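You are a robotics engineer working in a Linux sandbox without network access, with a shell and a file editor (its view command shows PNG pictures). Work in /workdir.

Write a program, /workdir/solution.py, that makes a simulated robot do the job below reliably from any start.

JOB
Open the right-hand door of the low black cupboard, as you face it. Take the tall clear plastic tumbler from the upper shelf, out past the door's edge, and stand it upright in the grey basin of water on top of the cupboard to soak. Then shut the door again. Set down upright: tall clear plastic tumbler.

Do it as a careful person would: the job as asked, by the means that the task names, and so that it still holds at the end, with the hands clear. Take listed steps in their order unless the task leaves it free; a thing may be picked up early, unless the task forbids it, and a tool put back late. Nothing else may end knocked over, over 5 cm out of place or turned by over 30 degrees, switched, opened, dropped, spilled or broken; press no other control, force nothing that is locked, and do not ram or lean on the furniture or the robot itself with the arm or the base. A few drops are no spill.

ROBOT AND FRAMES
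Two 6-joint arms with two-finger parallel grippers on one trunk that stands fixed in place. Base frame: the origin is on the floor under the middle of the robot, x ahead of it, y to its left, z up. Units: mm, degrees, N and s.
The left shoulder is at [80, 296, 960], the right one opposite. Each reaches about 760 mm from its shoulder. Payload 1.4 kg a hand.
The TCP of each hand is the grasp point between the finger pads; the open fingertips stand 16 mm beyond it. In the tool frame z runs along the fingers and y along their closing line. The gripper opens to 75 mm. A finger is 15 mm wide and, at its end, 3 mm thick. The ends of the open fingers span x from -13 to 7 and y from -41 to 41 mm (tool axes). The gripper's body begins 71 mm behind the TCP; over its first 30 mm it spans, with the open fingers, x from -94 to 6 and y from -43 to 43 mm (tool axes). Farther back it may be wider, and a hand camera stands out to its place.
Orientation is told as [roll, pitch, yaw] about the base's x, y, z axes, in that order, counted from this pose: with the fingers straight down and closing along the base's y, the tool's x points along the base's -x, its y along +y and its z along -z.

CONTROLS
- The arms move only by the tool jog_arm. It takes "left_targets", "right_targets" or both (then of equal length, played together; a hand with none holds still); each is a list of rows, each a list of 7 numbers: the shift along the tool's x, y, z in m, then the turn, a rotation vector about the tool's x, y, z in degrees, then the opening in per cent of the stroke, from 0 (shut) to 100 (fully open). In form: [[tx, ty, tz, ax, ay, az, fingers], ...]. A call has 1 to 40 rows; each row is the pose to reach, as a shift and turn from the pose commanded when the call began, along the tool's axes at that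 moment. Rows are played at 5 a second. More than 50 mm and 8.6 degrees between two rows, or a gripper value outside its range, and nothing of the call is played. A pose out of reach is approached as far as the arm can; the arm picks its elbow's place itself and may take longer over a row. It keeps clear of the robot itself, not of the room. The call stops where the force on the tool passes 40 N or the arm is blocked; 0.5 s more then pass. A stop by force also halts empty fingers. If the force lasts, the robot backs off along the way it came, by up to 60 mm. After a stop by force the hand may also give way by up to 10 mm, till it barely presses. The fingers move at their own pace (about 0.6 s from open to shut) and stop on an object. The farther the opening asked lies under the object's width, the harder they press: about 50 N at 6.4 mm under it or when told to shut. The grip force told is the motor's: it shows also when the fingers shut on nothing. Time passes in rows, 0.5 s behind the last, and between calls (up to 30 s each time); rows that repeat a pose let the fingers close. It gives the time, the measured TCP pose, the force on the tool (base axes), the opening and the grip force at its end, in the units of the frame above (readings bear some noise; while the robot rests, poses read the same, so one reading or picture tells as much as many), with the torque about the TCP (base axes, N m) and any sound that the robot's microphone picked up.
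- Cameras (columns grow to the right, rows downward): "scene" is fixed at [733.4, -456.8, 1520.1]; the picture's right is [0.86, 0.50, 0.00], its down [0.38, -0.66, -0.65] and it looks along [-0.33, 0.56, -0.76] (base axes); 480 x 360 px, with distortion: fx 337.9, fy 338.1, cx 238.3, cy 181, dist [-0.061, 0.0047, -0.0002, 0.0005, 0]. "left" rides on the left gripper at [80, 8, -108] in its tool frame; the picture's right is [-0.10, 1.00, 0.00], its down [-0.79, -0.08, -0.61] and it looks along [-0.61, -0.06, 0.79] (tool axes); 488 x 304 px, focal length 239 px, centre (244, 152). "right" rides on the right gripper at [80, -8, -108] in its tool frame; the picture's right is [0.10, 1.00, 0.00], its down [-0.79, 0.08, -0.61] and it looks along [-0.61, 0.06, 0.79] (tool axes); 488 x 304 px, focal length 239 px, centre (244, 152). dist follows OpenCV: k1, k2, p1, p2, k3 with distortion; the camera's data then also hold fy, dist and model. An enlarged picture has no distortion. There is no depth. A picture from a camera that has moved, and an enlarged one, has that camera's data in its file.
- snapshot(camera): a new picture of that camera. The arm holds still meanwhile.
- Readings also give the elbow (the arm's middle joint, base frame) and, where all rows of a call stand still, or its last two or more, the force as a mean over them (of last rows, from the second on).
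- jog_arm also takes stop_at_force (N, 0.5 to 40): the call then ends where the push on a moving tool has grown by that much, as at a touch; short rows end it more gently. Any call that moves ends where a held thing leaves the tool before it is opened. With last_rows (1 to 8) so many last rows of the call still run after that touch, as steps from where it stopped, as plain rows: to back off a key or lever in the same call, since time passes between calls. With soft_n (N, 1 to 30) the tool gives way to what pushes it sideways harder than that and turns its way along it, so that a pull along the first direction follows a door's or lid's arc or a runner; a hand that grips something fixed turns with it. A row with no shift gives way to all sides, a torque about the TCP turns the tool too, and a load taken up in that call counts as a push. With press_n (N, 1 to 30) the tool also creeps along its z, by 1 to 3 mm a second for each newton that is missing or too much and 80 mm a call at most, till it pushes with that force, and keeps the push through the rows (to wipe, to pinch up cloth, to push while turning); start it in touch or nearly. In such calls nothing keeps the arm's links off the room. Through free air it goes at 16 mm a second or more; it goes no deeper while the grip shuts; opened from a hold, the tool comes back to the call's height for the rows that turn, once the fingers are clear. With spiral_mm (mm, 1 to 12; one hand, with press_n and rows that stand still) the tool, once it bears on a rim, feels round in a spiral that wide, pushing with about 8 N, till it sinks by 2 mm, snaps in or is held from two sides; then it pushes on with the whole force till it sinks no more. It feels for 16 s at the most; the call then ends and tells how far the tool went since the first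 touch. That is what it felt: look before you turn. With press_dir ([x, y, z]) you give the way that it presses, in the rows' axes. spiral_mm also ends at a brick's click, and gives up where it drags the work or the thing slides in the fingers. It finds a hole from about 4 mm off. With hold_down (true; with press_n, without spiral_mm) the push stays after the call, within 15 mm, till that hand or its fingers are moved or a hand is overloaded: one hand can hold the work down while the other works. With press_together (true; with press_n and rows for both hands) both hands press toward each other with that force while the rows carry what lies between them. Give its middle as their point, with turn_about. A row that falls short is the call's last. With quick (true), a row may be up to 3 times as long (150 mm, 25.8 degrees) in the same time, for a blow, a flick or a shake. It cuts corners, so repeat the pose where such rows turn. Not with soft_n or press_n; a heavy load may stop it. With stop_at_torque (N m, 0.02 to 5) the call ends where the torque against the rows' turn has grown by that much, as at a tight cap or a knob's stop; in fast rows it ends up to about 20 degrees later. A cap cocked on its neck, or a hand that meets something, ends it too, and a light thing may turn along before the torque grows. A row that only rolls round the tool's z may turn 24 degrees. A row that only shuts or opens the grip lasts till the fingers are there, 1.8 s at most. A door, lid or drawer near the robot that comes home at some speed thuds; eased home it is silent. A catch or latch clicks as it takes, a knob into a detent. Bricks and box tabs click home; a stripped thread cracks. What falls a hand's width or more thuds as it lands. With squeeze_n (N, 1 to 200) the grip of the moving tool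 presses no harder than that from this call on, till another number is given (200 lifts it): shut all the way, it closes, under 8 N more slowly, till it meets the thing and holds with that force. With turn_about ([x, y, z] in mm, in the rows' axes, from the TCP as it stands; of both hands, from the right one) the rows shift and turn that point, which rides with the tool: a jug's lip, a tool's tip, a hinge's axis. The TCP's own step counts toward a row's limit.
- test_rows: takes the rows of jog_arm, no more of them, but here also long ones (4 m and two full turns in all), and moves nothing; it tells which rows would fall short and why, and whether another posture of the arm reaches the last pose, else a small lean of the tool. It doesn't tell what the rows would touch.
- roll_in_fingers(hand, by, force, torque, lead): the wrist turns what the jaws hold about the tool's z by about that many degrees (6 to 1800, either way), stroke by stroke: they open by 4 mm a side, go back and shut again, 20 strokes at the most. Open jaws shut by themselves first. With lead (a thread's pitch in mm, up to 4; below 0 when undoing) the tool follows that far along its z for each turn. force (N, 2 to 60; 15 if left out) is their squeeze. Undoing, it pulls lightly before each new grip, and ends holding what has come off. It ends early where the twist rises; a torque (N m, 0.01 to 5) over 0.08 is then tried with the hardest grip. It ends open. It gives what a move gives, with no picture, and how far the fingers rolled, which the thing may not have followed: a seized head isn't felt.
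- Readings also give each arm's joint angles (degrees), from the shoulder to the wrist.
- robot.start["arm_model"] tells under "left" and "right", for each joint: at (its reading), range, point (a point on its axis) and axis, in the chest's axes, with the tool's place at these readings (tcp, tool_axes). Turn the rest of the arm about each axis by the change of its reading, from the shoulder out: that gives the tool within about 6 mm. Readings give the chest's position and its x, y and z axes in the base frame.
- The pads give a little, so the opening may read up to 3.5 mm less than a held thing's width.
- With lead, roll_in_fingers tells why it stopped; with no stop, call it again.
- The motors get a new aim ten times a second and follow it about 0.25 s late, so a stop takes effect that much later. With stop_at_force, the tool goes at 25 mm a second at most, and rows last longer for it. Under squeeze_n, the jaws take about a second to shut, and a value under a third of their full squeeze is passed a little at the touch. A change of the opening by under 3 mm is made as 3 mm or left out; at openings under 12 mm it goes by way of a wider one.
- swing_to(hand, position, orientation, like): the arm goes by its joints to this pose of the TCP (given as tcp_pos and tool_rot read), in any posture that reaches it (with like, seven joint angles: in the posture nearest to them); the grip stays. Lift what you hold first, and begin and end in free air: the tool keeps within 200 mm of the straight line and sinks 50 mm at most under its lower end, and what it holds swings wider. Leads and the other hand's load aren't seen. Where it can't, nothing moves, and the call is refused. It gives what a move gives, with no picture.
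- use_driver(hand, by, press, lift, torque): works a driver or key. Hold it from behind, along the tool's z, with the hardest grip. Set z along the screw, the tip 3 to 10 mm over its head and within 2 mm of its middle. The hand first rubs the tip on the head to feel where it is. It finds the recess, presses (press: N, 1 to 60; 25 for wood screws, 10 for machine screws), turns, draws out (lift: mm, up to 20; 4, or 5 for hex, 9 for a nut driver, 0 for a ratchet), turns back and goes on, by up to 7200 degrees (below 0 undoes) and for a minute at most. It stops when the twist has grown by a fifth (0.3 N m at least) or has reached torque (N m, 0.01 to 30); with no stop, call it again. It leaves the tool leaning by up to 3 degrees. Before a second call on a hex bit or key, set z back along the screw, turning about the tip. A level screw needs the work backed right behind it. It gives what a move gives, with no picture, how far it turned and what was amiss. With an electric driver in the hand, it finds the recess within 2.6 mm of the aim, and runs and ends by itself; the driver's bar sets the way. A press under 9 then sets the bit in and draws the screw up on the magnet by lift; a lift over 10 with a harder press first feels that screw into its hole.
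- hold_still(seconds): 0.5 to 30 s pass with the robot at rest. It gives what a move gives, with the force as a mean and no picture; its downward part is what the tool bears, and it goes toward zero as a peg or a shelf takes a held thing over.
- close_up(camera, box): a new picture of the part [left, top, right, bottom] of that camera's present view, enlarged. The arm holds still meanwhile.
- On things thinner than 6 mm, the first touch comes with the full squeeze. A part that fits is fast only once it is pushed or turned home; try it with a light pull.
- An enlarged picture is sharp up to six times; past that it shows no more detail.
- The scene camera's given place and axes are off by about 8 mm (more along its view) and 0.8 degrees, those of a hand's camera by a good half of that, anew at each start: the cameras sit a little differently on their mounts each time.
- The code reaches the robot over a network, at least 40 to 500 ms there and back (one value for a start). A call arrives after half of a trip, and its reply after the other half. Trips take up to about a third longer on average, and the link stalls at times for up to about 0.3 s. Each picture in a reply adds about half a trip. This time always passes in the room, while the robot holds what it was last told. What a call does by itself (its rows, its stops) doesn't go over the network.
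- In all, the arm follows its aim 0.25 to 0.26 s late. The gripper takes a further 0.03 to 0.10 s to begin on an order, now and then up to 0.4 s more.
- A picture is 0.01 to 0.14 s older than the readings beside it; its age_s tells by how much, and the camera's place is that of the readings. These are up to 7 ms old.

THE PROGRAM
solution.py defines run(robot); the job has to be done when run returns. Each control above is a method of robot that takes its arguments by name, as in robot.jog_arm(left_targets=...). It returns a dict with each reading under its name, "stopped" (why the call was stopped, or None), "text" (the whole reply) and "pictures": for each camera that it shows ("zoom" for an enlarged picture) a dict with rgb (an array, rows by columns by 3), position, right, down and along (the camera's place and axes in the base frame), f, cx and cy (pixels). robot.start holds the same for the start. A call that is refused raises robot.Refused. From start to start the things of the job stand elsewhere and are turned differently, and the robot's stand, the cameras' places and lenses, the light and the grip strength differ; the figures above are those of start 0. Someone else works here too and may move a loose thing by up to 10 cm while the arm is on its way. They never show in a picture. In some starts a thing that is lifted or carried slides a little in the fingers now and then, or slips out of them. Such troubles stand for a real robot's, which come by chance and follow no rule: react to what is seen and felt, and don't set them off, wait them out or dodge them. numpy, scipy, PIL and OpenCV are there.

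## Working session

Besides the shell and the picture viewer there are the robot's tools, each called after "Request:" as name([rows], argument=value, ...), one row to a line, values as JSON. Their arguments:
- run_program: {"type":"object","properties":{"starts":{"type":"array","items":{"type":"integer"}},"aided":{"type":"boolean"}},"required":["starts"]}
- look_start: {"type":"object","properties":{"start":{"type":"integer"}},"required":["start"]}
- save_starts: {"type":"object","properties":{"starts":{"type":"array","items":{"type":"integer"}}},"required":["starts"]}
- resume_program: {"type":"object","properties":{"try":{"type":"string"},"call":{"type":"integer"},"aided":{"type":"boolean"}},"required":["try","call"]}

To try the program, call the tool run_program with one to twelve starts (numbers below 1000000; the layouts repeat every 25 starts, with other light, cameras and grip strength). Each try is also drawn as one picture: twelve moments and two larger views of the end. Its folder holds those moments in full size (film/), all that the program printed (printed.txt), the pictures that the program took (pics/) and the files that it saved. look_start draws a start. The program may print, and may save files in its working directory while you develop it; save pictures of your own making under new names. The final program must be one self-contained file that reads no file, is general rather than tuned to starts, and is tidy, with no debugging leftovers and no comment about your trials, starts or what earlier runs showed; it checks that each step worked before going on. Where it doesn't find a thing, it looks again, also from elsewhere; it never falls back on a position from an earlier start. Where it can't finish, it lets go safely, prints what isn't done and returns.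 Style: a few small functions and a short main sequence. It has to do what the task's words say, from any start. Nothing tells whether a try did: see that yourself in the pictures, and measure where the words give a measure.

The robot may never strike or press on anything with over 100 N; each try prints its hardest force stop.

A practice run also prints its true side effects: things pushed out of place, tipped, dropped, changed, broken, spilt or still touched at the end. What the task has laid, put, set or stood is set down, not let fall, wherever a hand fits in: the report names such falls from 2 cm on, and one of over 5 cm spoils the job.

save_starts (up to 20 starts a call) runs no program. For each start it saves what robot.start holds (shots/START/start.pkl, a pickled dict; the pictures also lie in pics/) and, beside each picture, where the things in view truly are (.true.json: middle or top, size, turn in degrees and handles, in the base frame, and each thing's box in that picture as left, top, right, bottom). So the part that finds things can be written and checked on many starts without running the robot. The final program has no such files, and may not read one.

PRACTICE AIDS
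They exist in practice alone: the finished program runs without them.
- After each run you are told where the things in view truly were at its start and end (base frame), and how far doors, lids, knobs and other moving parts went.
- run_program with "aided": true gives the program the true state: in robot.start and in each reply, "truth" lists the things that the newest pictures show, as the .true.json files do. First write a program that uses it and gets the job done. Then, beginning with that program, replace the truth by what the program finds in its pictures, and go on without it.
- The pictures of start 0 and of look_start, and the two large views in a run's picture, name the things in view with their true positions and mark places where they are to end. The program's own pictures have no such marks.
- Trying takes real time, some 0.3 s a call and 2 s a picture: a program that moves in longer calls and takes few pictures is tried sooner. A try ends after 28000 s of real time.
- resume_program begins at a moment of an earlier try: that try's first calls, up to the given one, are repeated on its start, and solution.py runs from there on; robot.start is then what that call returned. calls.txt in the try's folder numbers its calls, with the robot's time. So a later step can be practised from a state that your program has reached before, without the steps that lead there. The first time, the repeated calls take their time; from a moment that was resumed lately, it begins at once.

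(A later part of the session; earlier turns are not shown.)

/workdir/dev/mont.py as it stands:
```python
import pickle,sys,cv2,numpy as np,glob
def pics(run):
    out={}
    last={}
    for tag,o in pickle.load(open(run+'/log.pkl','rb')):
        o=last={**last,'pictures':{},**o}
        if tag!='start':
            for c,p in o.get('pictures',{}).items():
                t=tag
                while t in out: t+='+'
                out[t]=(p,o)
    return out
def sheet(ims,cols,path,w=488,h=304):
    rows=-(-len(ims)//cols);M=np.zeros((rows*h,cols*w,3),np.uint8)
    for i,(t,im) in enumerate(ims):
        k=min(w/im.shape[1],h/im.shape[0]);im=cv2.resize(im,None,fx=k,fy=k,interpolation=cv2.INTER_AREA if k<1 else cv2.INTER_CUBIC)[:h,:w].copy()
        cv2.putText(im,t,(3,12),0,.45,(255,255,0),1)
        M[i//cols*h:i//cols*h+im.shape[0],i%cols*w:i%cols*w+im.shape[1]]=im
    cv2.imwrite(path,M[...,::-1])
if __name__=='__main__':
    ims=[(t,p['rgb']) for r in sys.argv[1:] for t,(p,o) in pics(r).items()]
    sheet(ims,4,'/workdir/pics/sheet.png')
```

Request:
run_program(starts=[207,208,210,214,219,206,209,215,216,217,220,224])

```text
start 207: the program ran to its end; ended at 149 s after 87 calls; force stops 0; side effects: none; picture: runs/032_start207/film.png
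truly, at the start (base frame, mm): right black cupboard door middle [499.0, 188.0, 441.0], turned to 0.0 degrees (shut 0.0, open 108.0); water basin top [628.0, 238.0, 804.0], turned -126.0 degrees; carton front flap middle [397.0, 466.0, 998.0], turned to -0.0 degrees (shut 0.0, open 200.0); carton right flap middle [467.0, 433.0, 994.0], turned to -0.0 degrees (shut 0.0, open 200.0); spares carton middle [431.0, 488.0, 896.0], turned -57.0 degrees; carton back flap middle [465.0, 510.0, 998.0], turned to -0.0 degrees (shut 0.0, open 200.0); water basin middle [628.0, 238.0, 829.0], turned -126.0 degrees
truly, at the end (base frame, mm): right black cupboard door middle [499.0, 188.0, 441.0], turned to 0.0 degrees (shut 0.0, open 108.0); tall tumbler middle [621.0, 237.0, 874.0], turned -82.0 degrees; water basin top [628.0, 238.0, 804.0], turned -126.0 degrees; carton front flap middle [397.0, 466.0, 998.0], turned to -0.0 degrees (shut 0.0, open 200.0); carton right flap middle [467.0, 433.0, 994.0], turned to -0.0 degrees (shut 0.0, open 200.0); carton back flap middle [465.0, 510.0, 998.0], turned to -0.0 degrees (shut 0.0, open 200.0); spares carton middle [431.0, 488.0, 896.0], turned -57.0 degrees; water basin middle [628.0, 238.0, 829.0], turned -126.0 degrees; left black cupboard door middle [217.0, 470.0, 441.0], turned to -0.0 degrees (shut 0.0, open 108.0)
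truly, parts that move: right black cupboard door turns from 0 (shut) to 108 (open) degrees: 0 at the start, 0 to 90.3 on the way, 0 at the end; carton front flap turns from 0 (shut) to 200 (open) degrees: -0 at the start, -0 to -0 on the way, -0 at the end; carton right flap turns from 0 (shut) to 200 (open) degrees: -0 at the start, -0 to -0 on the way, -0 at the end; carton back flap turns from 0 (shut) to 200 (open) degrees: -0 at the start, -0 to -0 on the way, -0 at the end; left black cupboard door turns from 0 (shut) to 108 (open) degrees: 0 at the start, 0 to 0 on the way, -0 at the end

start 208: the program ran to its end; ended at 130 s after 86 calls; force stops 0; side effects: none; picture: runs/032_start208/film.png
truly, at the start (base frame, mm): right black cupboard door middle [463.0, 224.0, 441.0], turned to 0.0 degrees (shut 0.0, open 108.0); water basin top [584.0, 351.0, 804.0], turned 68.0 degrees; carton front flap middle [362.0, 501.0, 998.0], turned to -0.0 degrees (shut 0.0, open 200.0); carton right flap middle [431.0, 469.0, 994.0], turned to -0.0 degrees (shut 0.0, open 200.0); spares carton middle [396.0, 523.0, 896.0], turned -57.0 degrees; carton back flap middle [430.0, 545.0, 998.0], turned to -0.0 degrees (shut 0.0, open 200.0); water basin middle [584.0, 351.0, 829.0], turned 68.0 degrees
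truly, at the end (base frame, mm): right black cupboard door middle [463.0, 224.0, 441.0], turned to -0.0 degrees (shut 0.0, open 108.0); tall tumbler middle [580.0, 347.0, 874.0], turned 93.0 degrees; water basin top [584.0, 351.0, 804.0], turned 68.0 degrees; carton right flap middle [431.0, 469.0, 994.0], turned to -0.0 degrees (shut 0.0, open 200.0); carton front flap middle [362.0, 501.0, 998.0], turned to -0.0 degrees (shut 0.0, open 200.0); carton back flap middle [430.0, 545.0, 998.0], turned to -0.0 degrees (shut 0.0, open 200.0); spares carton middle [396.0, 523.0, 896.0], turned -57.0 degrees; water basin middle [584.0, 351.0, 829.0], turned 68.0 degrees; left black cupboard door middle [181.0, 506.0, 441.0], turned to 0.0 degrees (shut 0.0, open 108.0)
truly, parts that move: right black cupboard door turns from 0 (shut) to 108 (open) degrees: 0 at the start, 0 to 90.1 on the way, -0 at the end; carton front flap turns from 0 (shut) to 200 (open) degrees: -0 at the start, -0 to -0 on the way, -0 at the end; carton right flap turns from 0 (shut) to 200 (open) degrees: -0 at the start, -0 to -0 on the way, -0 at the end; carton back flap turns from 0 (shut) to 200 (open) degrees: -0 at the start, -0 to -0 on the way, -0 at the end; left black cupboard door turns from 0 (shut) to 108 (open) degrees: 0 at the start, 0 to 0 on the way, 0 at the end

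start 210: the program ran to its end; ended at 149 s after 86 calls; force stops 0; side effects: none; picture: runs/032_start210/film.png
truly, at the start (base frame, mm): right black cupboard door middle [499.0, 188.0, 441.0], turned to 0.0 degrees (shut 0.0, open 108.0); water basin top [697.0, 235.0, 804.0], turned 168.0 degrees; carton front flap middle [397.0, 466.0, 998.0], turned to -0.0 degrees (shut 0.0, open 200.0); carton right flap middle [467.0, 433.0, 994.0], turned to -0.0 degrees (shut 0.0, open 200.0); carton back flap middle [465.0, 510.0, 998.0], turned to -0.0 degrees (shut 0.0, open 200.0); spares carton middle [431.0, 488.0, 896.0], turned -57.0 degrees; water basin middle [697.0, 235.0, 829.0], turned 168.0 degrees
truly, at the end (base frame, mm): right black cupboard door middle [499.0, 188.0, 441.0], turned to 0.0 degrees (shut 0.0, open 108.0); tall tumbler middle [689.0, 233.0, 874.0], turned -75.0 degrees; water basin top [697.0, 235.0, 804.0], turned 168.0 degrees; carton front flap middle [397.0, 466.0, 998.0], turned to -0.0 degrees (shut 0.0, open 200.0); carton right flap middle [467.0, 433.0, 994.0], turned to -0.0 degrees (shut 0.0, open 200.0); carton back flap middle [465.0, 510.0, 998.0], turned to -0.0 degrees (shut 0.0, open 200.0); spares carton middle [431.0, 488.0, 896.0], turned -57.0 degrees; left black cupboard door middle [217.0, 470.0, 441.0], turned to -0.0 degrees (shut 0.0, open 108.0); water basin middle [697.0, 235.0, 829.0], turned 168.0 degrees
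truly, parts that move: right black cupboard door turns from 0 (shut) to 108 (open) degrees: 0 at the start, 0 to 89 on the way, 0 at the end; carton front flap turns from 0 (shut) to 200 (open) degrees: -0 at the start, -0 to -0 on the way, -0 at the end; carton right flap turns from 0 (shut) to 200 (open) degrees: -0 at the start, -0 to -0 on the way, -0 at the end; carton back flap turns from 0 (shut) to 200 (open) degrees: -0 at the start, -0 to -0 on the way, -0 at the end; left black cupboard door turns from 0 (shut) to 108 (open) degrees: 0 at the start, 0 to 0 on the way, -0 at the end

start 214: the program ran to its end; ended at 149 s after 87 calls; force stops 0; side effects: none; picture: runs/032_start214/film.png
truly, at the start (base frame, mm): right black cupboard door middle [534.0, 224.0, 441.0], turned to 0.0 degrees (shut 0.0, open 108.0); water basin top [727.0, 346.0, 804.0], turned -31.0 degrees; carton front flap middle [433.0, 501.0, 998.0], turned to -0.0 degrees (shut 0.0, open 200.0); carton right flap middle [502.0, 469.0, 994.0], turned to -0.0 degrees (shut 0.0, open 200.0); spares carton middle [467.0, 523.0, 896.0], turned -57.0 degrees; carton back flap middle [501.0, 545.0, 998.0], turned to -0.0 degrees (shut 0.0, open 200.0)
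truly, at the end (base frame, mm): right black cupboard door middle [534.0, 224.0, 441.0], turned to 0.0 degrees (shut 0.0, open 108.0); tall tumbler middle [725.0, 354.0, 874.0], turned -82.0 degrees; water basin top [727.0, 346.0, 804.0], turned -32.0 degrees; carton front flap middle [433.0, 501.0, 998.0], turned to -0.0 degrees (shut 0.0, open 200.0); carton right flap middle [502.0, 469.0, 994.0], turned to -0.0 degrees (shut 0.0, open 200.0); carton back flap middle [501.0, 545.0, 998.0], turned to -0.0 degrees (shut 0.0, open 200.0); spares carton middle [467.0, 523.0, 896.0], turned -57.0 degrees; left black cupboard door middle [252.0, 506.0, 441.0], turned to 0.0 degrees (shut 0.0, open 108.0); water basin middle [727.0, 346.0, 829.0], turned -32.0 degrees
truly, parts that move: right black cupboard door turns from 0 (shut) to 108 (open) degrees: 0 at the start, 0 to 88.4 on the way, 0 at the end; carton front flap turns from 0 (shut) to 200 (open) degrees: -0 at the start, -0 to -0 on the way, -0 at the end; carton right flap turns from 0 (shut) to 200 (open) degrees: -0 at the start, -0 to -0 on the way, -0 at the end; carton back flap turns from 0 (shut) to 200 (open) degrees: -0 at the start, -0 to -0 on the way, -0 at the end; left black cupboard door turns from 0 (shut) to 108 (open) degrees: 0 at the start, 0 to 0 on the way, 0 at the end

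start 219: the program ran to its end; ended at 130 s after 86 calls; force stops 0; side effects: none; picture: runs/032_start219/film.png
truly, at the start (base frame, mm): right black cupboard door middle [499.0, 188.0, 441.0], turned to 0.0 degrees (shut 0.0, open 108.0); water basin top [699.0, 352.0, 804.0], turned 12.0 degrees; carton front flap middle [397.0, 466.0, 998.0], turned to -0.0 degrees (shut 0.0, open 200.0); carton right flap middle [467.0, 433.0, 994.0], turned to -0.0 degrees (shut 0.0, open 200.0); spares carton middle [431.0, 488.0, 896.0], turned -57.0 degrees; carton back flap middle [465.0, 510.0, 998.0], turned to -0.0 degrees (shut 0.0, open 200.0); water basin middle [699.0, 352.0, 829.0], turned 12.0 degrees
truly, at the end (base frame, mm): right black cupboard door middle [499.0, 188.0, 441.0], turned to 0.0 degrees (shut 0.0, open 108.0); tall tumbler middle [696.0, 365.0, 874.0], turned 94.0 degrees; water basin top [699.0, 352.0, 804.0], turned 12.0 degrees; carton front flap middle [397.0, 466.0, 998.0], turned to -0.0 degrees (shut 0.0, open 200.0); carton right flap middle [467.0, 433.0, 994.0], turned to -0.0 degrees (shut 0.0, open 200.0); carton back flap middle [465.0, 510.0, 998.0], turned to -0.0 degrees (shut 0.0, open 200.0); spares carton middle [431.0, 488.0, 896.0], turned -57.0 degrees; left black cupboard door middle [217.0, 470.0, 441.0], turned to 0.0 degrees (shut 0.0, open 108.0)
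truly, parts that move: right black cupboard door turns from 0 (shut) to 108 (open) degrees: 0 at the start, 0 to 89.3 on the way, 0 at the end; carton front flap turns from 0 (shut) to 200 (open) degrees: -0 at the start, -0 to -0 on the way, -0 at the end; carton right flap turns from 0 (shut) to 200 (open) degrees: -0 at the start, -0 to -0 on the way, -0 at the end; carton back flap turns from 0 (shut) to 200 (open) degrees: -0 at the start, -0 to -0 on the way, -0 at the end; left black cupboard door turns from 0 (shut) to 108 (open) degrees: 0 at the start, 0 to 0 on the way, 0 at the end

start 206: the program ran to its end; ended at 120 s after 83 calls; force stops 0; side effects: none; picture: runs/032_start206/film.png
truly, at the start (base frame, mm): right black cupboard door middle [569.0, 118.0, 441.0], turned to 0.0 degrees (shut 0.0, open 108.0); water basin top [787.0, 245.0, 804.0], turned 28.0 degrees; carton front flap middle [468.0, 395.0, 998.0], turned to -0.0 degrees (shut 0.0, open 200.0); carton right flap middle [537.0, 363.0, 994.0], turned to -0.0 degrees (shut 0.0, open 200.0); spares carton middle [502.0, 417.0, 896.0], turned -57.0 degrees; carton back flap middle [536.0, 439.0, 998.0], turned to -0.0 degrees (shut 0.0, open 200.0)
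truly, at the end (base frame, mm): right black cupboard door middle [569.0, 118.0, 441.0], turned to 0.0 degrees (shut 0.0, open 108.0); tall tumbler middle [792.0, 232.0, 874.0], turned -97.0 degrees; water basin top [787.0, 245.0, 804.0], turned 28.0 degrees; carton front flap middle [468.0, 395.0, 998.0], turned to -0.0 degrees (shut 0.0, open 200.0); carton right flap middle [537.0, 363.0, 994.0], turned to -0.0 degrees (shut 0.0, open 200.0); carton back flap middle [536.0, 439.0, 998.0], turned to -0.0 degrees (shut 0.0, open 200.0); spares carton middle [502.0, 417.0, 896.0], turned -57.0 degrees; left black cupboard door middle [287.0, 400.0, 441.0], turned to 0.0 degrees (shut 0.0, open 108.0)
truly, parts that move: right black cupboard door turns from 0 (shut) to 108 (open) degrees: 0 at the start, 0 to 88.9 on the way, 0 at the end; carton front flap turns from 0 (shut) to 200 (open) degrees: -0 at the start, -0 to -0 on the way, -0 at the end; carton right flap turns from 0 (shut) to 200 (open) degrees: -0 at the start, -0 to -0 on the way, -0 at the end; carton back flap turns from 0 (shut) to 200 (open) degrees: -0 at the start, -0 to -0 on the way, -0 at the end; left black cupboard door turns from 0 (shut) to 108 (open) degrees: 0 at the start, 0 to 0 on the way, 0 at the end

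start 209: the program ran to its end; ended at 119 s after 87 calls; force stops 0; side effects: none; picture: runs/032_start209/film.png
truly, at the start (base frame, mm): right black cupboard door middle [569.0, 118.0, 441.0], turned to 0.0 degrees (shut 0.0, open 108.0); carton front flap middle [468.0, 395.0, 998.0], turned to -0.0 degrees (shut 0.0, open 200.0); carton right flap middle [537.0, 363.0, 994.0], turned to -0.0 degrees (shut 0.0, open 200.0); spares carton middle [502.0, 417.0, 896.0], turned -57.0 degrees; carton back flap middle [536.0, 439.0, 998.0], turned to -0.0 degrees (shut 0.0, open 200.0)
truly, at the end (base frame, mm): right black cupboard door middle [569.0, 118.0, 441.0], turned to 0.0 degrees (shut 0.0, open 108.0); tall tumbler middle [757.0, 239.0, 874.0], turned -68.0 degrees; water basin top [780.0, 234.0, 804.0], turned 21.0 degrees; carton front flap middle [468.0, 395.0, 998.0], turned to -0.0 degrees (shut 0.0, open 200.0); carton right flap middle [537.0, 363.0, 994.0], turned to -0.0 degrees (shut 0.0, open 200.0); carton back flap middle [536.0, 439.0, 998.0], turned to -0.0 degrees (shut 0.0, open 200.0); spares carton middle [502.0, 417.0, 896.0], turned -57.0 degrees; left black cupboard door middle [287.0, 400.0, 441.0], turned to 0.0 degrees (shut 0.0, open 108.0)
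truly, parts that move: right black cupboard door turns from 0 (shut) to 108 (open) degrees: 0 at the start, 0 to 88.3 on the way, 0 at the end; carton front flap turns from 0 (shut) to 200 (open) degrees: -0 at the start, -0 to -0 on the way, -0 at the end; carton right flap turns from 0 (shut) to 200 (open) degrees: -0 at the start, -0 to -0 on the way, -0 at the end; carton back flap turns from 0 (shut) to 200 (open) degrees: -0 at the start, -0 to -0 on the way, -0 at the end; left black cupboard door turns from 0 (shut) to 108 (open) degrees: 0 at the start, 0 to 0 on the way, 0 at the end

start 215: the program ran to its end; ended at 141 s after 86 calls; force stops 0; side effects: none; picture: runs/032_start215/film.png
truly, at the start (base frame, mm): right black cupboard door middle [534.0, 153.0, 441.0], turned to 0.0 degrees (shut 0.0, open 108.0); carton front flap middle [433.0, 430.0, 998.0], turned to -0.0 degrees (shut 0.0, open 200.0); carton right flap middle [502.0, 398.0, 994.0], turned to -0.0 degrees (shut 0.0, open 200.0); spares carton middle [467.0, 453.0, 896.0], turned -57.0 degrees; carton back flap middle [501.0, 475.0, 998.0], turned to -0.0 degrees (shut 0.0, open 200.0)
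truly, at the end (base frame, mm): right black cupboard door middle [534.0, 153.0, 441.0], turned to 0.0 degrees (shut 0.0, open 108.0); tall tumbler middle [742.0, 215.0, 874.0], turned -144.0 degrees; water basin top [737.0, 229.0, 804.0], turned -89.0 degrees; carton front flap middle [433.0, 430.0, 998.0], turned to -0.0 degrees (shut 0.0, open 200.0); carton right flap middle [502.0, 398.0, 994.0], turned to -0.0 degrees (shut 0.0, open 200.0); carton back flap middle [501.0, 475.0, 998.0], turned to -0.0 degrees (shut 0.0, open 200.0); spares carton middle [467.0, 453.0, 896.0], turned -57.0 degrees; left black cupboard door middle [252.0, 435.0, 441.0], turned to 0.0 degrees (shut 0.0, open 108.0); water basin middle [737.0, 229.0, 829.0], turned -89.0 degrees
truly, parts that move: right black cupboard door turns from 0 (shut) to 108 (open) degrees: 0 at the start, 0 to 87.7 on the way, 0 at the end; carton front flap turns from 0 (shut) to 200 (open) degrees: -0 at the start, -0 to -0 on the way, -0 at the end; carton right flap turns from 0 (shut) to 200 (open) degrees: -0 at the start, -0 to -0 on the way, -0 at the end; carton back flap turns from 0 (shut) to 200 (open) degrees: -0 at the start, -0 to -0 on the way, -0 at the end; left black cupboard door turns from 0 (shut) to 108 (open) degrees: 0 at the start, 0 to 0 on the way, 0 at the end

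start 216: the program ran to its end; ended at 138 s after 86 calls; force stops 0; side effects: none; picture: runs/032_start216/film.png
truly, at the start (base frame, mm): right black cupboard door middle [499.0, 259.0, 441.0], turned to 0.0 degrees (shut 0.0, open 108.0); water basin top [610.0, 298.0, 804.0], turned -4.0 degrees; carton right flap middle [467.0, 504.0, 994.0], turned to -0.0 degrees (shut 0.0, open 200.0); carton front flap middle [397.0, 537.0, 998.0], turned to -0.0 degrees (shut 0.0, open 200.0); water basin middle [610.0, 298.0, 829.0], turned -4.0 degrees; spares carton middle [431.0, 559.0, 896.0], turned -57.0 degrees; carton back flap middle [465.0, 581.0, 998.0], turned to -0.0 degrees (shut 0.0, open 200.0)
truly, at the end (base frame, mm): right black cupboard door middle [499.0, 259.0, 441.0], turned to 0.0 degrees (shut 0.0, open 108.0); tall tumbler middle [609.0, 301.0, 874.0], turned -41.0 degrees; water basin top [610.0, 298.0, 804.0], turned -4.0 degrees; carton right flap middle [467.0, 504.0, 994.0], turned to -0.0 degrees (shut 0.0, open 200.0); carton front flap middle [397.0, 537.0, 998.0], turned to -0.0 degrees (shut 0.0, open 200.0); water basin middle [610.0, 298.0, 829.0], turned -4.0 degrees; carton back flap middle [465.0, 581.0, 998.0], turned to -0.0 degrees (shut 0.0, open 200.0); spares carton middle [431.0, 559.0, 896.0], turned -57.0 degrees; left black cupboard door middle [217.0, 541.0, 441.0], turned to 0.0 degrees (shut 0.0, open 108.0)
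truly, parts that move: right black cupboard door turns from 0 (shut) to 108 (open) degrees: 0 at the start, 0 to 89.8 on the way, 0 at the end; carton right flap turns from 0 (shut) to 200 (open) degrees: -0 at the start, -0 to -0 on the way, -0 at the end; carton front flap turns from 0 (shut) to 200 (open) degrees: -0 at the start, -0 to -0 on the way, -0 at the end; carton back flap turns from 0 (shut) to 200 (open) degrees: -0 at the start, -0 to -0 on the way, -0 at the end; left black cupboard door turns from 0 (shut) to 108 (open) degrees: 0 at the start, 0 to 0 on the way, 0 at the end

start 217: the program ran to its end; ended at 131 s after 87 calls; force stops 0; side effects: none; picture: runs/032_start217/film.png
truly, at the start (base frame, mm): right black cupboard door middle [569.0, 189.0, 441.0], turned to 0.0 degrees (shut 0.0, open 108.0); water basin top [776.0, 337.0, 804.0], turned 91.0 degrees; carton front flap middle [468.0, 466.0, 998.0], turned to -0.0 degrees (shut 0.0, open 200.0); carton right flap middle [537.0, 434.0, 994.0], turned to -0.0 degrees (shut 0.0, open 200.0); spares carton middle [502.0, 488.0, 896.0], turned -57.0 degrees; carton back flap middle [536.0, 510.0, 998.0], turned to -0.0 degrees (shut 0.0, open 200.0)
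truly, at the end (base frame, mm): right black cupboard door middle [569.0, 189.0, 441.0], turned to 0.0 degrees (shut 0.0, open 108.0); tall tumbler middle [771.0, 337.0, 874.0], turned -84.0 degrees; water basin top [776.0, 337.0, 804.0], turned 91.0 degrees; carton front flap middle [468.0, 466.0, 998.0], turned to -0.0 degrees (shut 0.0, open 200.0); carton right flap middle [537.0, 434.0, 994.0], turned to -0.0 degrees (shut 0.0, open 200.0); carton back flap middle [536.0, 510.0, 998.0], turned to -0.0 degrees (shut 0.0, open 200.0); spares carton middle [502.0, 488.0, 896.0], turned -57.0 degrees; left black cupboard door middle [287.0, 470.0, 441.0], turned to 0.0 degrees (shut 0.0, open 108.0)
truly, parts that move: right black cupboard door turns from 0 (shut) to 108 (open) degrees: 0 at the start, 0 to 90.1 on the way, 0 at the end; carton front flap turns from 0 (shut) to 200 (open) degrees: -0 at the start, -0 to -0 on the way, -0 at the end; carton right flap turns from 0 (shut) to 200 (open) degrees: -0 at the start, -0 to -0 on the way, -0 at the end; carton back flap turns from 0 (shut) to 200 (open) degrees: -0 at the start, -0 to -0 on the way, -0 at the end; left black cupboard door turns from 0 (shut) to 108 (open) degrees: 0 at the start, 0 to 0 on the way, 0 at the end

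start 220: the program ran to its end; ended at 136 s after 87 calls; force stops 0; side effects: none; picture: runs/032_start220/film.png
truly, at the start (base frame, mm): right black cupboard door middle [640.0, 118.0, 441.0], turned to 0.0 degrees (shut 0.0, open 108.0); water basin top [744.0, 249.0, 804.0], turned 137.0 degrees; carton front flap middle [539.0, 395.0, 998.0], turned to -0.0 degrees (shut 0.0, open 200.0); carton right flap middle [608.0, 363.0, 994.0], turned to -0.0 degrees (shut 0.0, open 200.0); spares carton middle [573.0, 417.0, 896.0], turned -57.0 degrees; carton back flap middle [607.0, 439.0, 998.0], turned to -0.0 degrees (shut 0.0, open 200.0)
truly, at the end (base frame, mm): right black cupboard door middle [640.0, 118.0, 441.0], turned to 0.0 degrees (shut 0.0, open 108.0); tall tumbler middle [735.0, 247.0, 874.0], turned -51.0 degrees; water basin top [744.0, 249.0, 804.0], turned 137.0 degrees; carton front flap middle [539.0, 395.0, 998.0], turned to -0.0 degrees (shut 0.0, open 200.0); carton right flap middle [608.0, 363.0, 994.0], turned to -0.0 degrees (shut 0.0, open 200.0); carton back flap middle [607.0, 439.0, 998.0], turned to -0.0 degrees (shut 0.0, open 200.0); spares carton middle [573.0, 417.0, 896.0], turned -57.0 degrees; water basin middle [744.0, 249.0, 829.0], turned 137.0 degrees; left black cupboard door middle [358.0, 400.0, 441.0], turned to 0.0 degrees (shut 0.0, open 108.0)
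truly, parts that move: right black cupboard door turns from 0 (shut) to 108 (open) degrees: 0 at the start, 0 to 88.9 on the way, 0 at the end; carton front flap turns from 0 (shut) to 200 (open) degrees: -0 at the start, -0 to -0 on the way, -0 at the end; carton right flap turns from 0 (shut) to 200 (open) degrees: -0 at the start, -0 to -0 on the way, -0 at the end; carton back flap turns from 0 (shut) to 200 (open) degrees: -0 at the start, -0 to -0 on the way, -0 at the end; left black cupboard door turns from 0 (shut) to 108 (open) degrees: 0 at the start, 0 to 0 on the way, 0 at the end

start 224: the program ran to its end; ended at 138 s after 87 calls; force stops 0; side effects: none; picture: runs/032_start224/film.png
truly, at the start (base frame, mm): right black cupboard door middle [534.0, 224.0, 441.0], turned to 0.0 degrees (shut 0.0, open 108.0); water basin top [646.0, 318.0, 804.0], turned 34.0 degrees; carton front flap middle [432.0, 501.0, 998.0], turned to -0.0 degrees (shut 0.0, open 200.0); carton right flap middle [502.0, 469.0, 994.0], turned to -0.0 degrees (shut 0.0, open 200.0); spares carton middle [466.0, 523.0, 896.0], turned -57.0 degrees; carton back flap middle [501.0, 546.0, 998.0], turned to -0.0 degrees (shut 0.0, open 200.0); water basin middle [646.0, 318.0, 829.0], turned 34.0 degrees
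truly, at the end (base frame, mm): right black cupboard door middle [534.0, 224.0, 441.0], turned to 0.0 degrees (shut 0.0, open 108.0); tall tumbler middle [651.0, 313.0, 874.0], turned 69.0 degrees; water basin top [646.0, 318.0, 804.0], turned 34.0 degrees; carton front flap middle [432.0, 501.0, 998.0], turned to -0.0 degrees (shut 0.0, open 200.0); carton right flap middle [502.0, 469.0, 994.0], turned to -0.0 degrees (shut 0.0, open 200.0); carton back flap middle [501.0, 546.0, 998.0], turned to -0.0 degrees (shut 0.0, open 200.0); water basin middle [646.0, 318.0, 829.0], turned 34.0 degrees; spares carton middle [466.0, 523.0, 896.0], turned -57.0 degrees; left black cupboard door middle [252.0, 506.0, 441.0], turned to 0.0 degrees (shut 0.0, open 108.0)
truly, parts that move: right black cupboard door turns from 0 (shut) to 108 (open) degrees: 0 at the start, 0 to 89.1 on the way, 0 at the end; carton front flap turns from 0 (shut) to 200 (open) degrees: -0 at the start, -0 to -0 on the way, -0 at the end; carton right flap turns from 0 (shut) to 200 (open) degrees: -0 at the start, -0 to -0 on the way, -0 at the end; carton back flap turns from 0 (shut) to 200 (open) degrees: -0 at the start, -0 to -0 on the way, -0 at the end; left black cupboard door turns from 0 (shut) to 108 (open) degrees: 0 at the start, 0 to 0 on the way, 0 at the end
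```

```bash
cd /workdir && python dev/rep.py '032*'; for d in runs/032*; do echo $d; cat $d/printed.txt | head -5; grep -h "leant\|out of reach\|STOP" $d/notes.txt 2>/dev/null | cut -c1-260; done
```

```text
032_start206 find_cD:73 calibrF:78,87 grip_hD:67,59 find_bB:72,77 find_tF:52 close_T:64,62,74,77,61 held_tT:39,40,31 check_B:78 check_T:45
       plan [45.4 12. 0. 6. ] local [ 65. 260. 451.] hinge [695. -12. 0.] yaw 45.4
      width 52.9..54.5 stems [85, 83, 84] tilts [[-1.0, 4.0], [-0.0, 5.0], [-0.0, 5.0]]
      shut calls 7 click at [6]
032_start207 find_cD:80 calibrF:84,89 grip_hD:76,66 find_bB:79,69 find_tF:58 close_T:65,72,76,70,62 held_tT:47,43,42 check_B:80 check_T:49
       plan [74.9 20. 5. -4. ] local [ 56. 367. 450.] hinge [639. 37. 0.] yaw 44.9
       77 shut_door t129 r [ 417. -234. 696.] hd 85 pt 23 err [ 2. 5. 16.] 4 F [ 2. -0. -1.] w 17.8 ["right hand out of reach, approached as far as the arm can: row 1 (row 1: the arm can't take that pose from this posture; sho
      width 54.5..55.4 stems [90, 90, 89] tilts [[-1.0, 2.0], [0.0, 4.0], [-0.0, 3.0]]
      shut calls 9 click at [8]
032_start208 find_cD:71 calibrF:80,84 grip_hD:73,60 find_bB:78,77 find_tF:51 close_T:62,71,69,68,71 held_tT:58,45,44 check_B:79 check_T:47
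       plan [66.4 12. 0. -4. ] local [100. 353. 452.] hinge [597. 92. 0.] yaw 45.4
      width 54.7..54.7 stems [90, 90, 90] tilts [[1.0, 5.0], [1.0, 4.0], [1.0, 5.0]]
      shut calls 9 click at [8]
032_start209 find_cD:71 calibrF:81,89 grip_hD:70,61 find_bB:79,75 find_tF:54 close_T:58,59,68,74,56 held_tT:49,42,42 check_B:75 check_T:48
       plan [44.7 16. 0. 6. ] local [ 73. 276. 456.] hinge [702. -26. 0.] yaw 44.7
       48 stand_in_basin t73 l [746. 204. 990.] hd 13 pt 25 err [-48. -41. -6.] 3 F [-2. 0. -1.] w 53.0 ['left hand out of reach, approached as far as the arm can: row 4 (row 4: the arm is stretched; short by 8.0 mm and 1.0 de
      width 53.0..55.0 stems [100, 100, 100] tilts [[-0.0, 10.0], [-0.0, 8.0], [0.0, 9.0]]
      shut calls 9 click at [8]
032_start210 find_cD:72 calibrF:83,90 grip_hD:79,63 find_bB:74,58 find_tF:53 close_T:67,63,80,71,60 held_tT:42,36,33 check_B:82 check_T:44
       plan [72.3 16. 5. -4. ] local [ 68. 351. 456.] hinge [625. 50. 0.] yaw 45.3
      width 54.7..55.3 stems [87, 88, 88] tilts [[-0.0, 2.0], [1.0, 4.0], [-0.0, 3.0]]
      shut calls 9 click at [8]
032_start214 find_cD:68 calibrF:87,88 grip_hD:76,59 find_bB:78,77 find_tF:55 close_T:65,67,70,69,61 held_tT:52,42,38 check_B:80 check_T:46
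       plan [78.4 16. 5. 4. ] local [ 82. 360. 453.] hinge [660. 85. 0.] yaw 45.4
      width 54.2..54.2 stems [94, 96, 94] tilts [[-0.0, 0.0], [-1.0, 1.0], [-0.0, 1.0]]
      shut calls 9 click at [8]
032_start215 find_cD:76 calibrF:83,89 grip_hD:81,65 find_bB:76,64 find_tF:48 close_T:55,60,67,74,55 held_tT:44,39,38 check_B:82 check_T:49
       plan [44.8 20. 0. 6. ] local [102. 169. 452.] hinge [662. 14. 0.] yaw 44.8
      width 54.4..54.4 stems [91, 91, 89] tilts [[0.0, 1.0], [1.0, -0.0], [0.0, -2.0]]
      shut calls 8 click at [7]
032_start216 find_cD:73 calibrF:85,88 grip_hD:78,62 find_bB:79,66 find_tF:37,50 close_T:63,65,68,73,51 held_tT:41,40,38 check_B:81 check_T:45
       plan [36.6 20. 0. 6. ] local [ 80. 106. 450.] hinge [625. 127. 0.] yaw 45.6
      width 54.2..54.2 stems [87, 88, 89] tilts [[-1.0, -0.0], [0.0, -2.0], [0.0, -2.0]]
      shut calls 7 click at [6]
032_start217 find_cD:71 calibrF:83,87 grip_hD:74,61 find_bB:74,73 find_tF:51 close_T:66,66,73,74,58 held_tT:47,39,36 check_B:80 check_T:46
       plan [45. 20. 0. 6.] local [ 62. 282. 446.] hinge [708. 46. 0.] yaw 45.0
      width 53.0..54.5 stems [90, 88, 90] tilts [[0.0, 3.0], [0.0, 0.0], [0.0, 1.0]]
      shut calls 8 click at [7]
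032_start219 find_cD:77 calibrF:84,87 grip_hD:81,63 find_bB:77,76 find_tF:49 close_T:68,77,77,70,57 held_tT:45,35,34 check_B:81 check_T:45
       plan [71.9 12. 5. 6. ] local [ 81. 357. 451.] hinge [630. 53. 0.] yaw 44.9
      width 53.8..53.8 stems [90, 91, 89] tilts [[0.0, 3.0], [-0.0, 0.0], [-0.0, 1.0]]
      shut calls 8 click at [7]
032_start220 find_cD:73 calibrF:79,87 grip_hD:71,62 find_bB:73,73 find_tF:51 close_T:63,60,72,74,68 held_tT:53,40,39 check_B:79 check_T:48
       plan [32.8 20. 0. -2. ] local [ 57. 250. 449.] hinge [773. -23. 0.] yaw 44.8
      width 54.1..54.3 stems [91, 90, 89] tilts [[0.0, 2.0], [1.0, 3.0], [-0.0, 1.0]]
      shut calls 8 click at [7]
032_start224 find_cD:68 calibrF:86,88 grip_hD:77,65 find_bB:79,76 find_tF:38,46 close_T:59,60,63,65,59 held_tT:48,45,41 check_B:82 check_T:48
       plan [36.1 20. 0. 0. ] local [ 71. 109. 450.] hinge [665. 85. 0.] yaw 45.1
      width 54.1..54.3 stems [90, 90, 89] tilts [[-1.0, 4.0], [-0.0, 4.0], [-0.0, 7.0]]
      shut calls 8 click at [7]
runs/032_start206
runs/032_start207
 77 shut_door      t129 r [ 417. -234.  696.] hd 85 pt 23 err [ 2.  5. 16.] 4 F [ 2. -0. -1.] w 17.8  ["right hand out of reach, approached as far as the arm can: row 1 (row 1: the arm can't take that pose from this posture; short by 0.0 mm and 4.0 degrees)"]
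runs/032_start208
runs/032_start209
 48 stand_in_basin t73 l [746. 204. 990.] hd 13 pt 25 err [-48. -41.  -6.] 3 F [-2.  0. -1.] w 53.0  ['left hand out of reach, approached as far as the arm can: row 4 (row 4: the arm is stretched; short by 8.0 mm and 1.0 degrees)']
runs/032_start210
runs/032_start214
runs/032_start215
runs/032_start216
runs/032_start217
runs/032_start219
runs/032_start220
runs/032_start224
```

View /workdir/runs/032_start209/film.png

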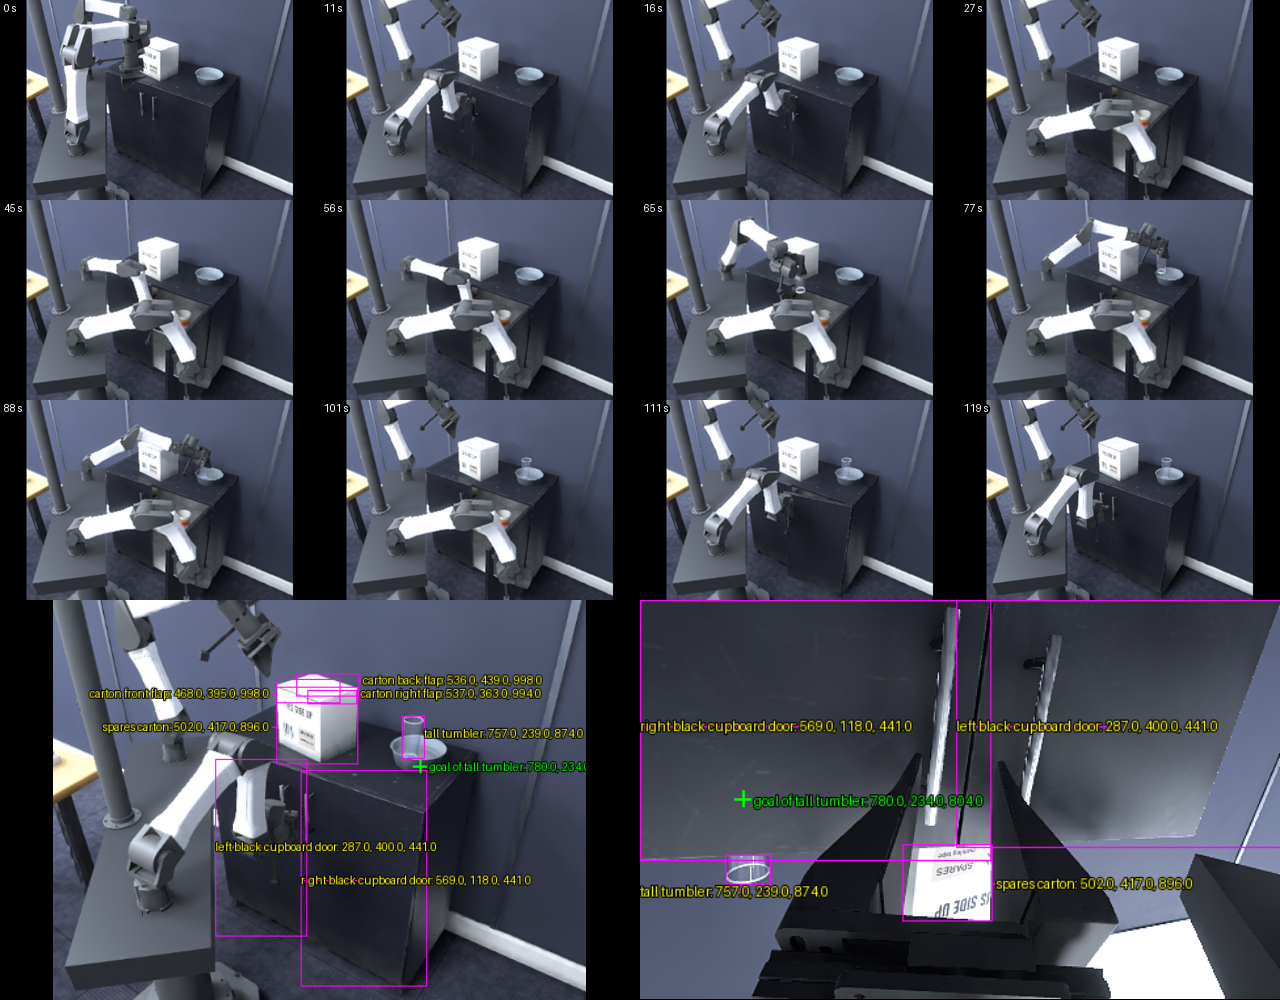

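```bash
cd /workdir && ls runs/032_start209/pics | head -50; cat runs/032_start209/pics/$(ls runs/032_start209/pics | grep json | tail -2 | head -1); sed -n '/stand_in_basin/,/check_standing/p' runs/032_start209/notes.txt | cut -c1-220 | head -40; cat dev/fits.py
```

```text
000_left.json
000_left.png
000_right.json
000_right.png
000_scene.json
000_scene.png
003_right.json
003_right.png
006_right.json
006_right.png
007_right.json
007_right.png
009_right.json
009_right.png
029_left.json
029_left.png
033_left.json
033_left.png
034_left.json
034_left.png
037_left.json
037_left.png
039_left.json
039_left.png
041_left.json
041_left.png
044_left.json
044_left.png
046_left.json
046_left.png
055_left.json
055_left.png
056_left.json
056_left.png
060_left.json
060_left.png
084_left.json
084_left.png
090_left.json
090_left.png
{"position": [642.5, 227.9, 868.0], "right": [-0.1656, 0.9816, 0.0945], "down": [-0.2218, -0.1304, 0.9663], "along": [0.9609, 0.1391, 0.2393], "f": 239.3, "cx": 244.0, "cy": 152.0, "age_s": 0.041} 43 stand_in_basin t65 l [449.  47. 988.] hd 39 pt 17 err [  2.   0. -12.] 2 F [ 1. -0. -2.] w 53.4  
 44 find_basin     t68 l [514.  76. 978.] hd -5 pt 50 err [-5.  2. -2.] 0 F [-5.  2. -3.] w 53.0  
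    fit find_basin ['BASIN'] q 0.75 [785.2 241.  795.9  44.7  -1.5  -2.5] -guess [110. -59.  -4.]
    fit held_tumbler ['TUMBLER'] q 0.49 [499.3  76.9 878.    0.   -0.2  10. ] -guess [-11.   0.  12.]
 47 stand_in_basin t72 l [677. 138. 998.] hd 11 pt 17 err [-5. -1. -4.] 1 F [-2.  1. -1.] w 53.0  
 48 stand_in_basin t73 l [746. 204. 990.] hd 13 pt 25 err [-48. -41.  -6.] 3 F [-2.  0. -1.] w 53.0  ['left hand out of reach, approached as far as the arm can: row 4 (row 4: the arm is stretched; short by 8.0 mm and 1.0
    fit held_tumbler ['TUMBLER'] q 0.42 [731.5 204.2 887.1   0.   -0.3   8.1] -guess [-11.   0.  12.]
 50 lower_until_it t75 l [748. 248. 974.] hd 12 pt 25 err [-1. -1.  6.] 2 F [-3. -0. -1.] w 53.0  
 51 lower_until_it t76 l [747. 249. 957.] hd 12 pt 26 err [-4.  0. -6.] 0 F [-11.   2.  -4.] w 53.0  
 52 lower_until_it t77 l [748. 248. 961.] hd 12 pt 25 err [-3. -0.  3.] 1 F [ 2. -1.  2.] w 53.0  
 53 lower_until_it t77 l [749. 247. 958.] hd 12 pt 26 err [-4. -1.  5.] 1 F [5. 0. 1.] w 53.0  
 54 lower_until_it t78 l [750. 248. 950.] hd 12 pt 26 err [-5.  0.  2.] 1 F [-14.   2.  -2.] w 53.0  
 55 lower_until_it t79 l [752. 248. 943.] hd 12 pt 26 err [-4. -0.  1.] 1 F [-1.  0.  0.] w 53.0  
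 56 lower_until_it t80 l [754. 248. 943.] hd 12 pt 26 err [-3.  0.  5.] 1 F [-8.  1.  0.] w 53.0  
 57 lower_until_it t80 l [756. 248. 932.] hd 12 pt 26 err [-3. -0. -1.] 0 F [-16.   2.  -2.] w 53.0  
 58 lower_until_it t81 l [758. 247. 935.] hd 12 pt 25 err [-1. -1.  8.] 1 F [ 5. -1.  1.] w 53.0  
 59 lower_until_it t82 l [758. 247. 924.] hd 12 pt 26 err [-2. -1.  1.] 1 F [-11.   2.  -1.] w 53.0  
 60 lower_until_it t83 l [760. 247. 918.] hd 12 pt 26 err [-3. -0.  1.] 1 F [-8.  2. -0.] w 53.0  
 61 lower_until_it t84 l [762. 247. 916.] hd 12 pt 26 err [-1. -1.  4.] 1 F [-7.  1.  0.] w 53.0  
 62 lower_until_it t84 l [763. 246. 906.] hd 12 pt 26 err [-2. -1. -1.] 0 F [-9.  1. -1.] w 53.4  
 63 lower_until_it t85 l [765. 246. 909.] hd 12 pt 25 err [ 0. -1.  6.] 1 F [-10.   3.  -0.] w 53.4  
 64 lower_until_it t86 l [766. 246. 909.] hd 12 pt 25 err [ 1. -1. 11.] 2 F [-2.  0.  2.] w 53.4  
 65 lower_until_it t87 l [766. 246. 902.] hd 12 pt 25 err [-0. -1.  9.] 2 F [ 1. -1.  1.] w 53.4  
 66 lower_until_it t88 l [768. 246. 900.] hd 12 pt 25 err [ 1. -1. 13.] 2 F [ 1. -0.  2.] w 53.4  
 67 lower_until_it t88 l [770. 246. 898.] hd 12 pt 24 err [ 1. -1. 15.] 2 F [-11.   1.   1.] w 53.4  
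 68 lower_until_it t89 l [772. 246. 898.] hd 12 pt 23 err [ 3. -1. 21.] 3 F [-2. -1.  2.] w 53.4  
 69 lower_until_it t90 l [772. 246. 898.] hd 12 pt 24 err [ 3. -1. 11.] 3 F [-9.  1. -0.] w 53.4  
    fit held_tumbler ['TUMBLER'] q 0.42 [757.9 245.9 797.2   0.    0.4   9. ] -guess [-11.   0.  12.]
 71 stand_in_basin t92 l [771. 246. 898.] hd 12 pt 24 err [ 2. -2. 11.] 2 F [ 6. -1.  1.] w 74.9  
 72 stand_in_basin t94 l [705. 235. 947.] hd 12 pt 26 err [-0.  1. -5.] 1 F [10. -2.  0.] w 74.9  
 73 stand_in_basin t95 l [682. 138. 995.] hd 11 pt 16 err [-0. -1. -7.] 1 F [ 8. -2.  1.] w 74.9  
 74 check_standing t97 l [ 586.  151. 1038.] hd -6 pt 48 err [-4. -0.  7.] 2 F [-2.  0. -1.] w 74.9  
import sys,pickle,glob,cv2,numpy as np
from main import project
from mont import sheet
def fits(run): return [o for k,o in pickle.load(open(run+'/log.pkl','rb')) if k=='fit']
def draw(f,k=1):
    v=f['view'];im=cv2.resize((255*(v['rgb']/255.)**.8).astype(np.uint8),None,fx=2,fy=2,interpolation=cv2.INTER_CUBIC)
    c,r,a=project(v,f['model'],f['pose'][None],f['facing'])
    for x,y,m in zip(c[0],r[0],f['model']):
        if abs(x)<2000 and abs(y)<2000: cv2.circle(im,(int((x+.5)*2),int((y+.5)*2)),2,[(0,255,0),(255,0,0),(0,200,255),(255,0,255)][int(m[6])],-1)
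    return im
if __name__=='__main__':
    sel=[a for a in sys.argv[1:] if not a[0].isdigit()];ims=[]
    for pat in [a for a in sys.argv[1:] if a[0].isdigit()]:
      for r in sorted(glob.glob('/workdir/runs/'+pat)):
        for f in fits(r):
            if not sel or f['who'] in sel: ims.append(('%s #%d %s %s %.2f'%(r.split('start')[-1],f['n'],f['who'],f['name'],f['q']),draw(f)))
    sheet(ims[:28],4,'/workdir/pics/sheet.png')
```

```bash
cd /workdir/dev && python fits.py '032_start209' '032_start216' '032_start219' '032_start220' held_tumbler find_basin
```

```text
(no output)
```

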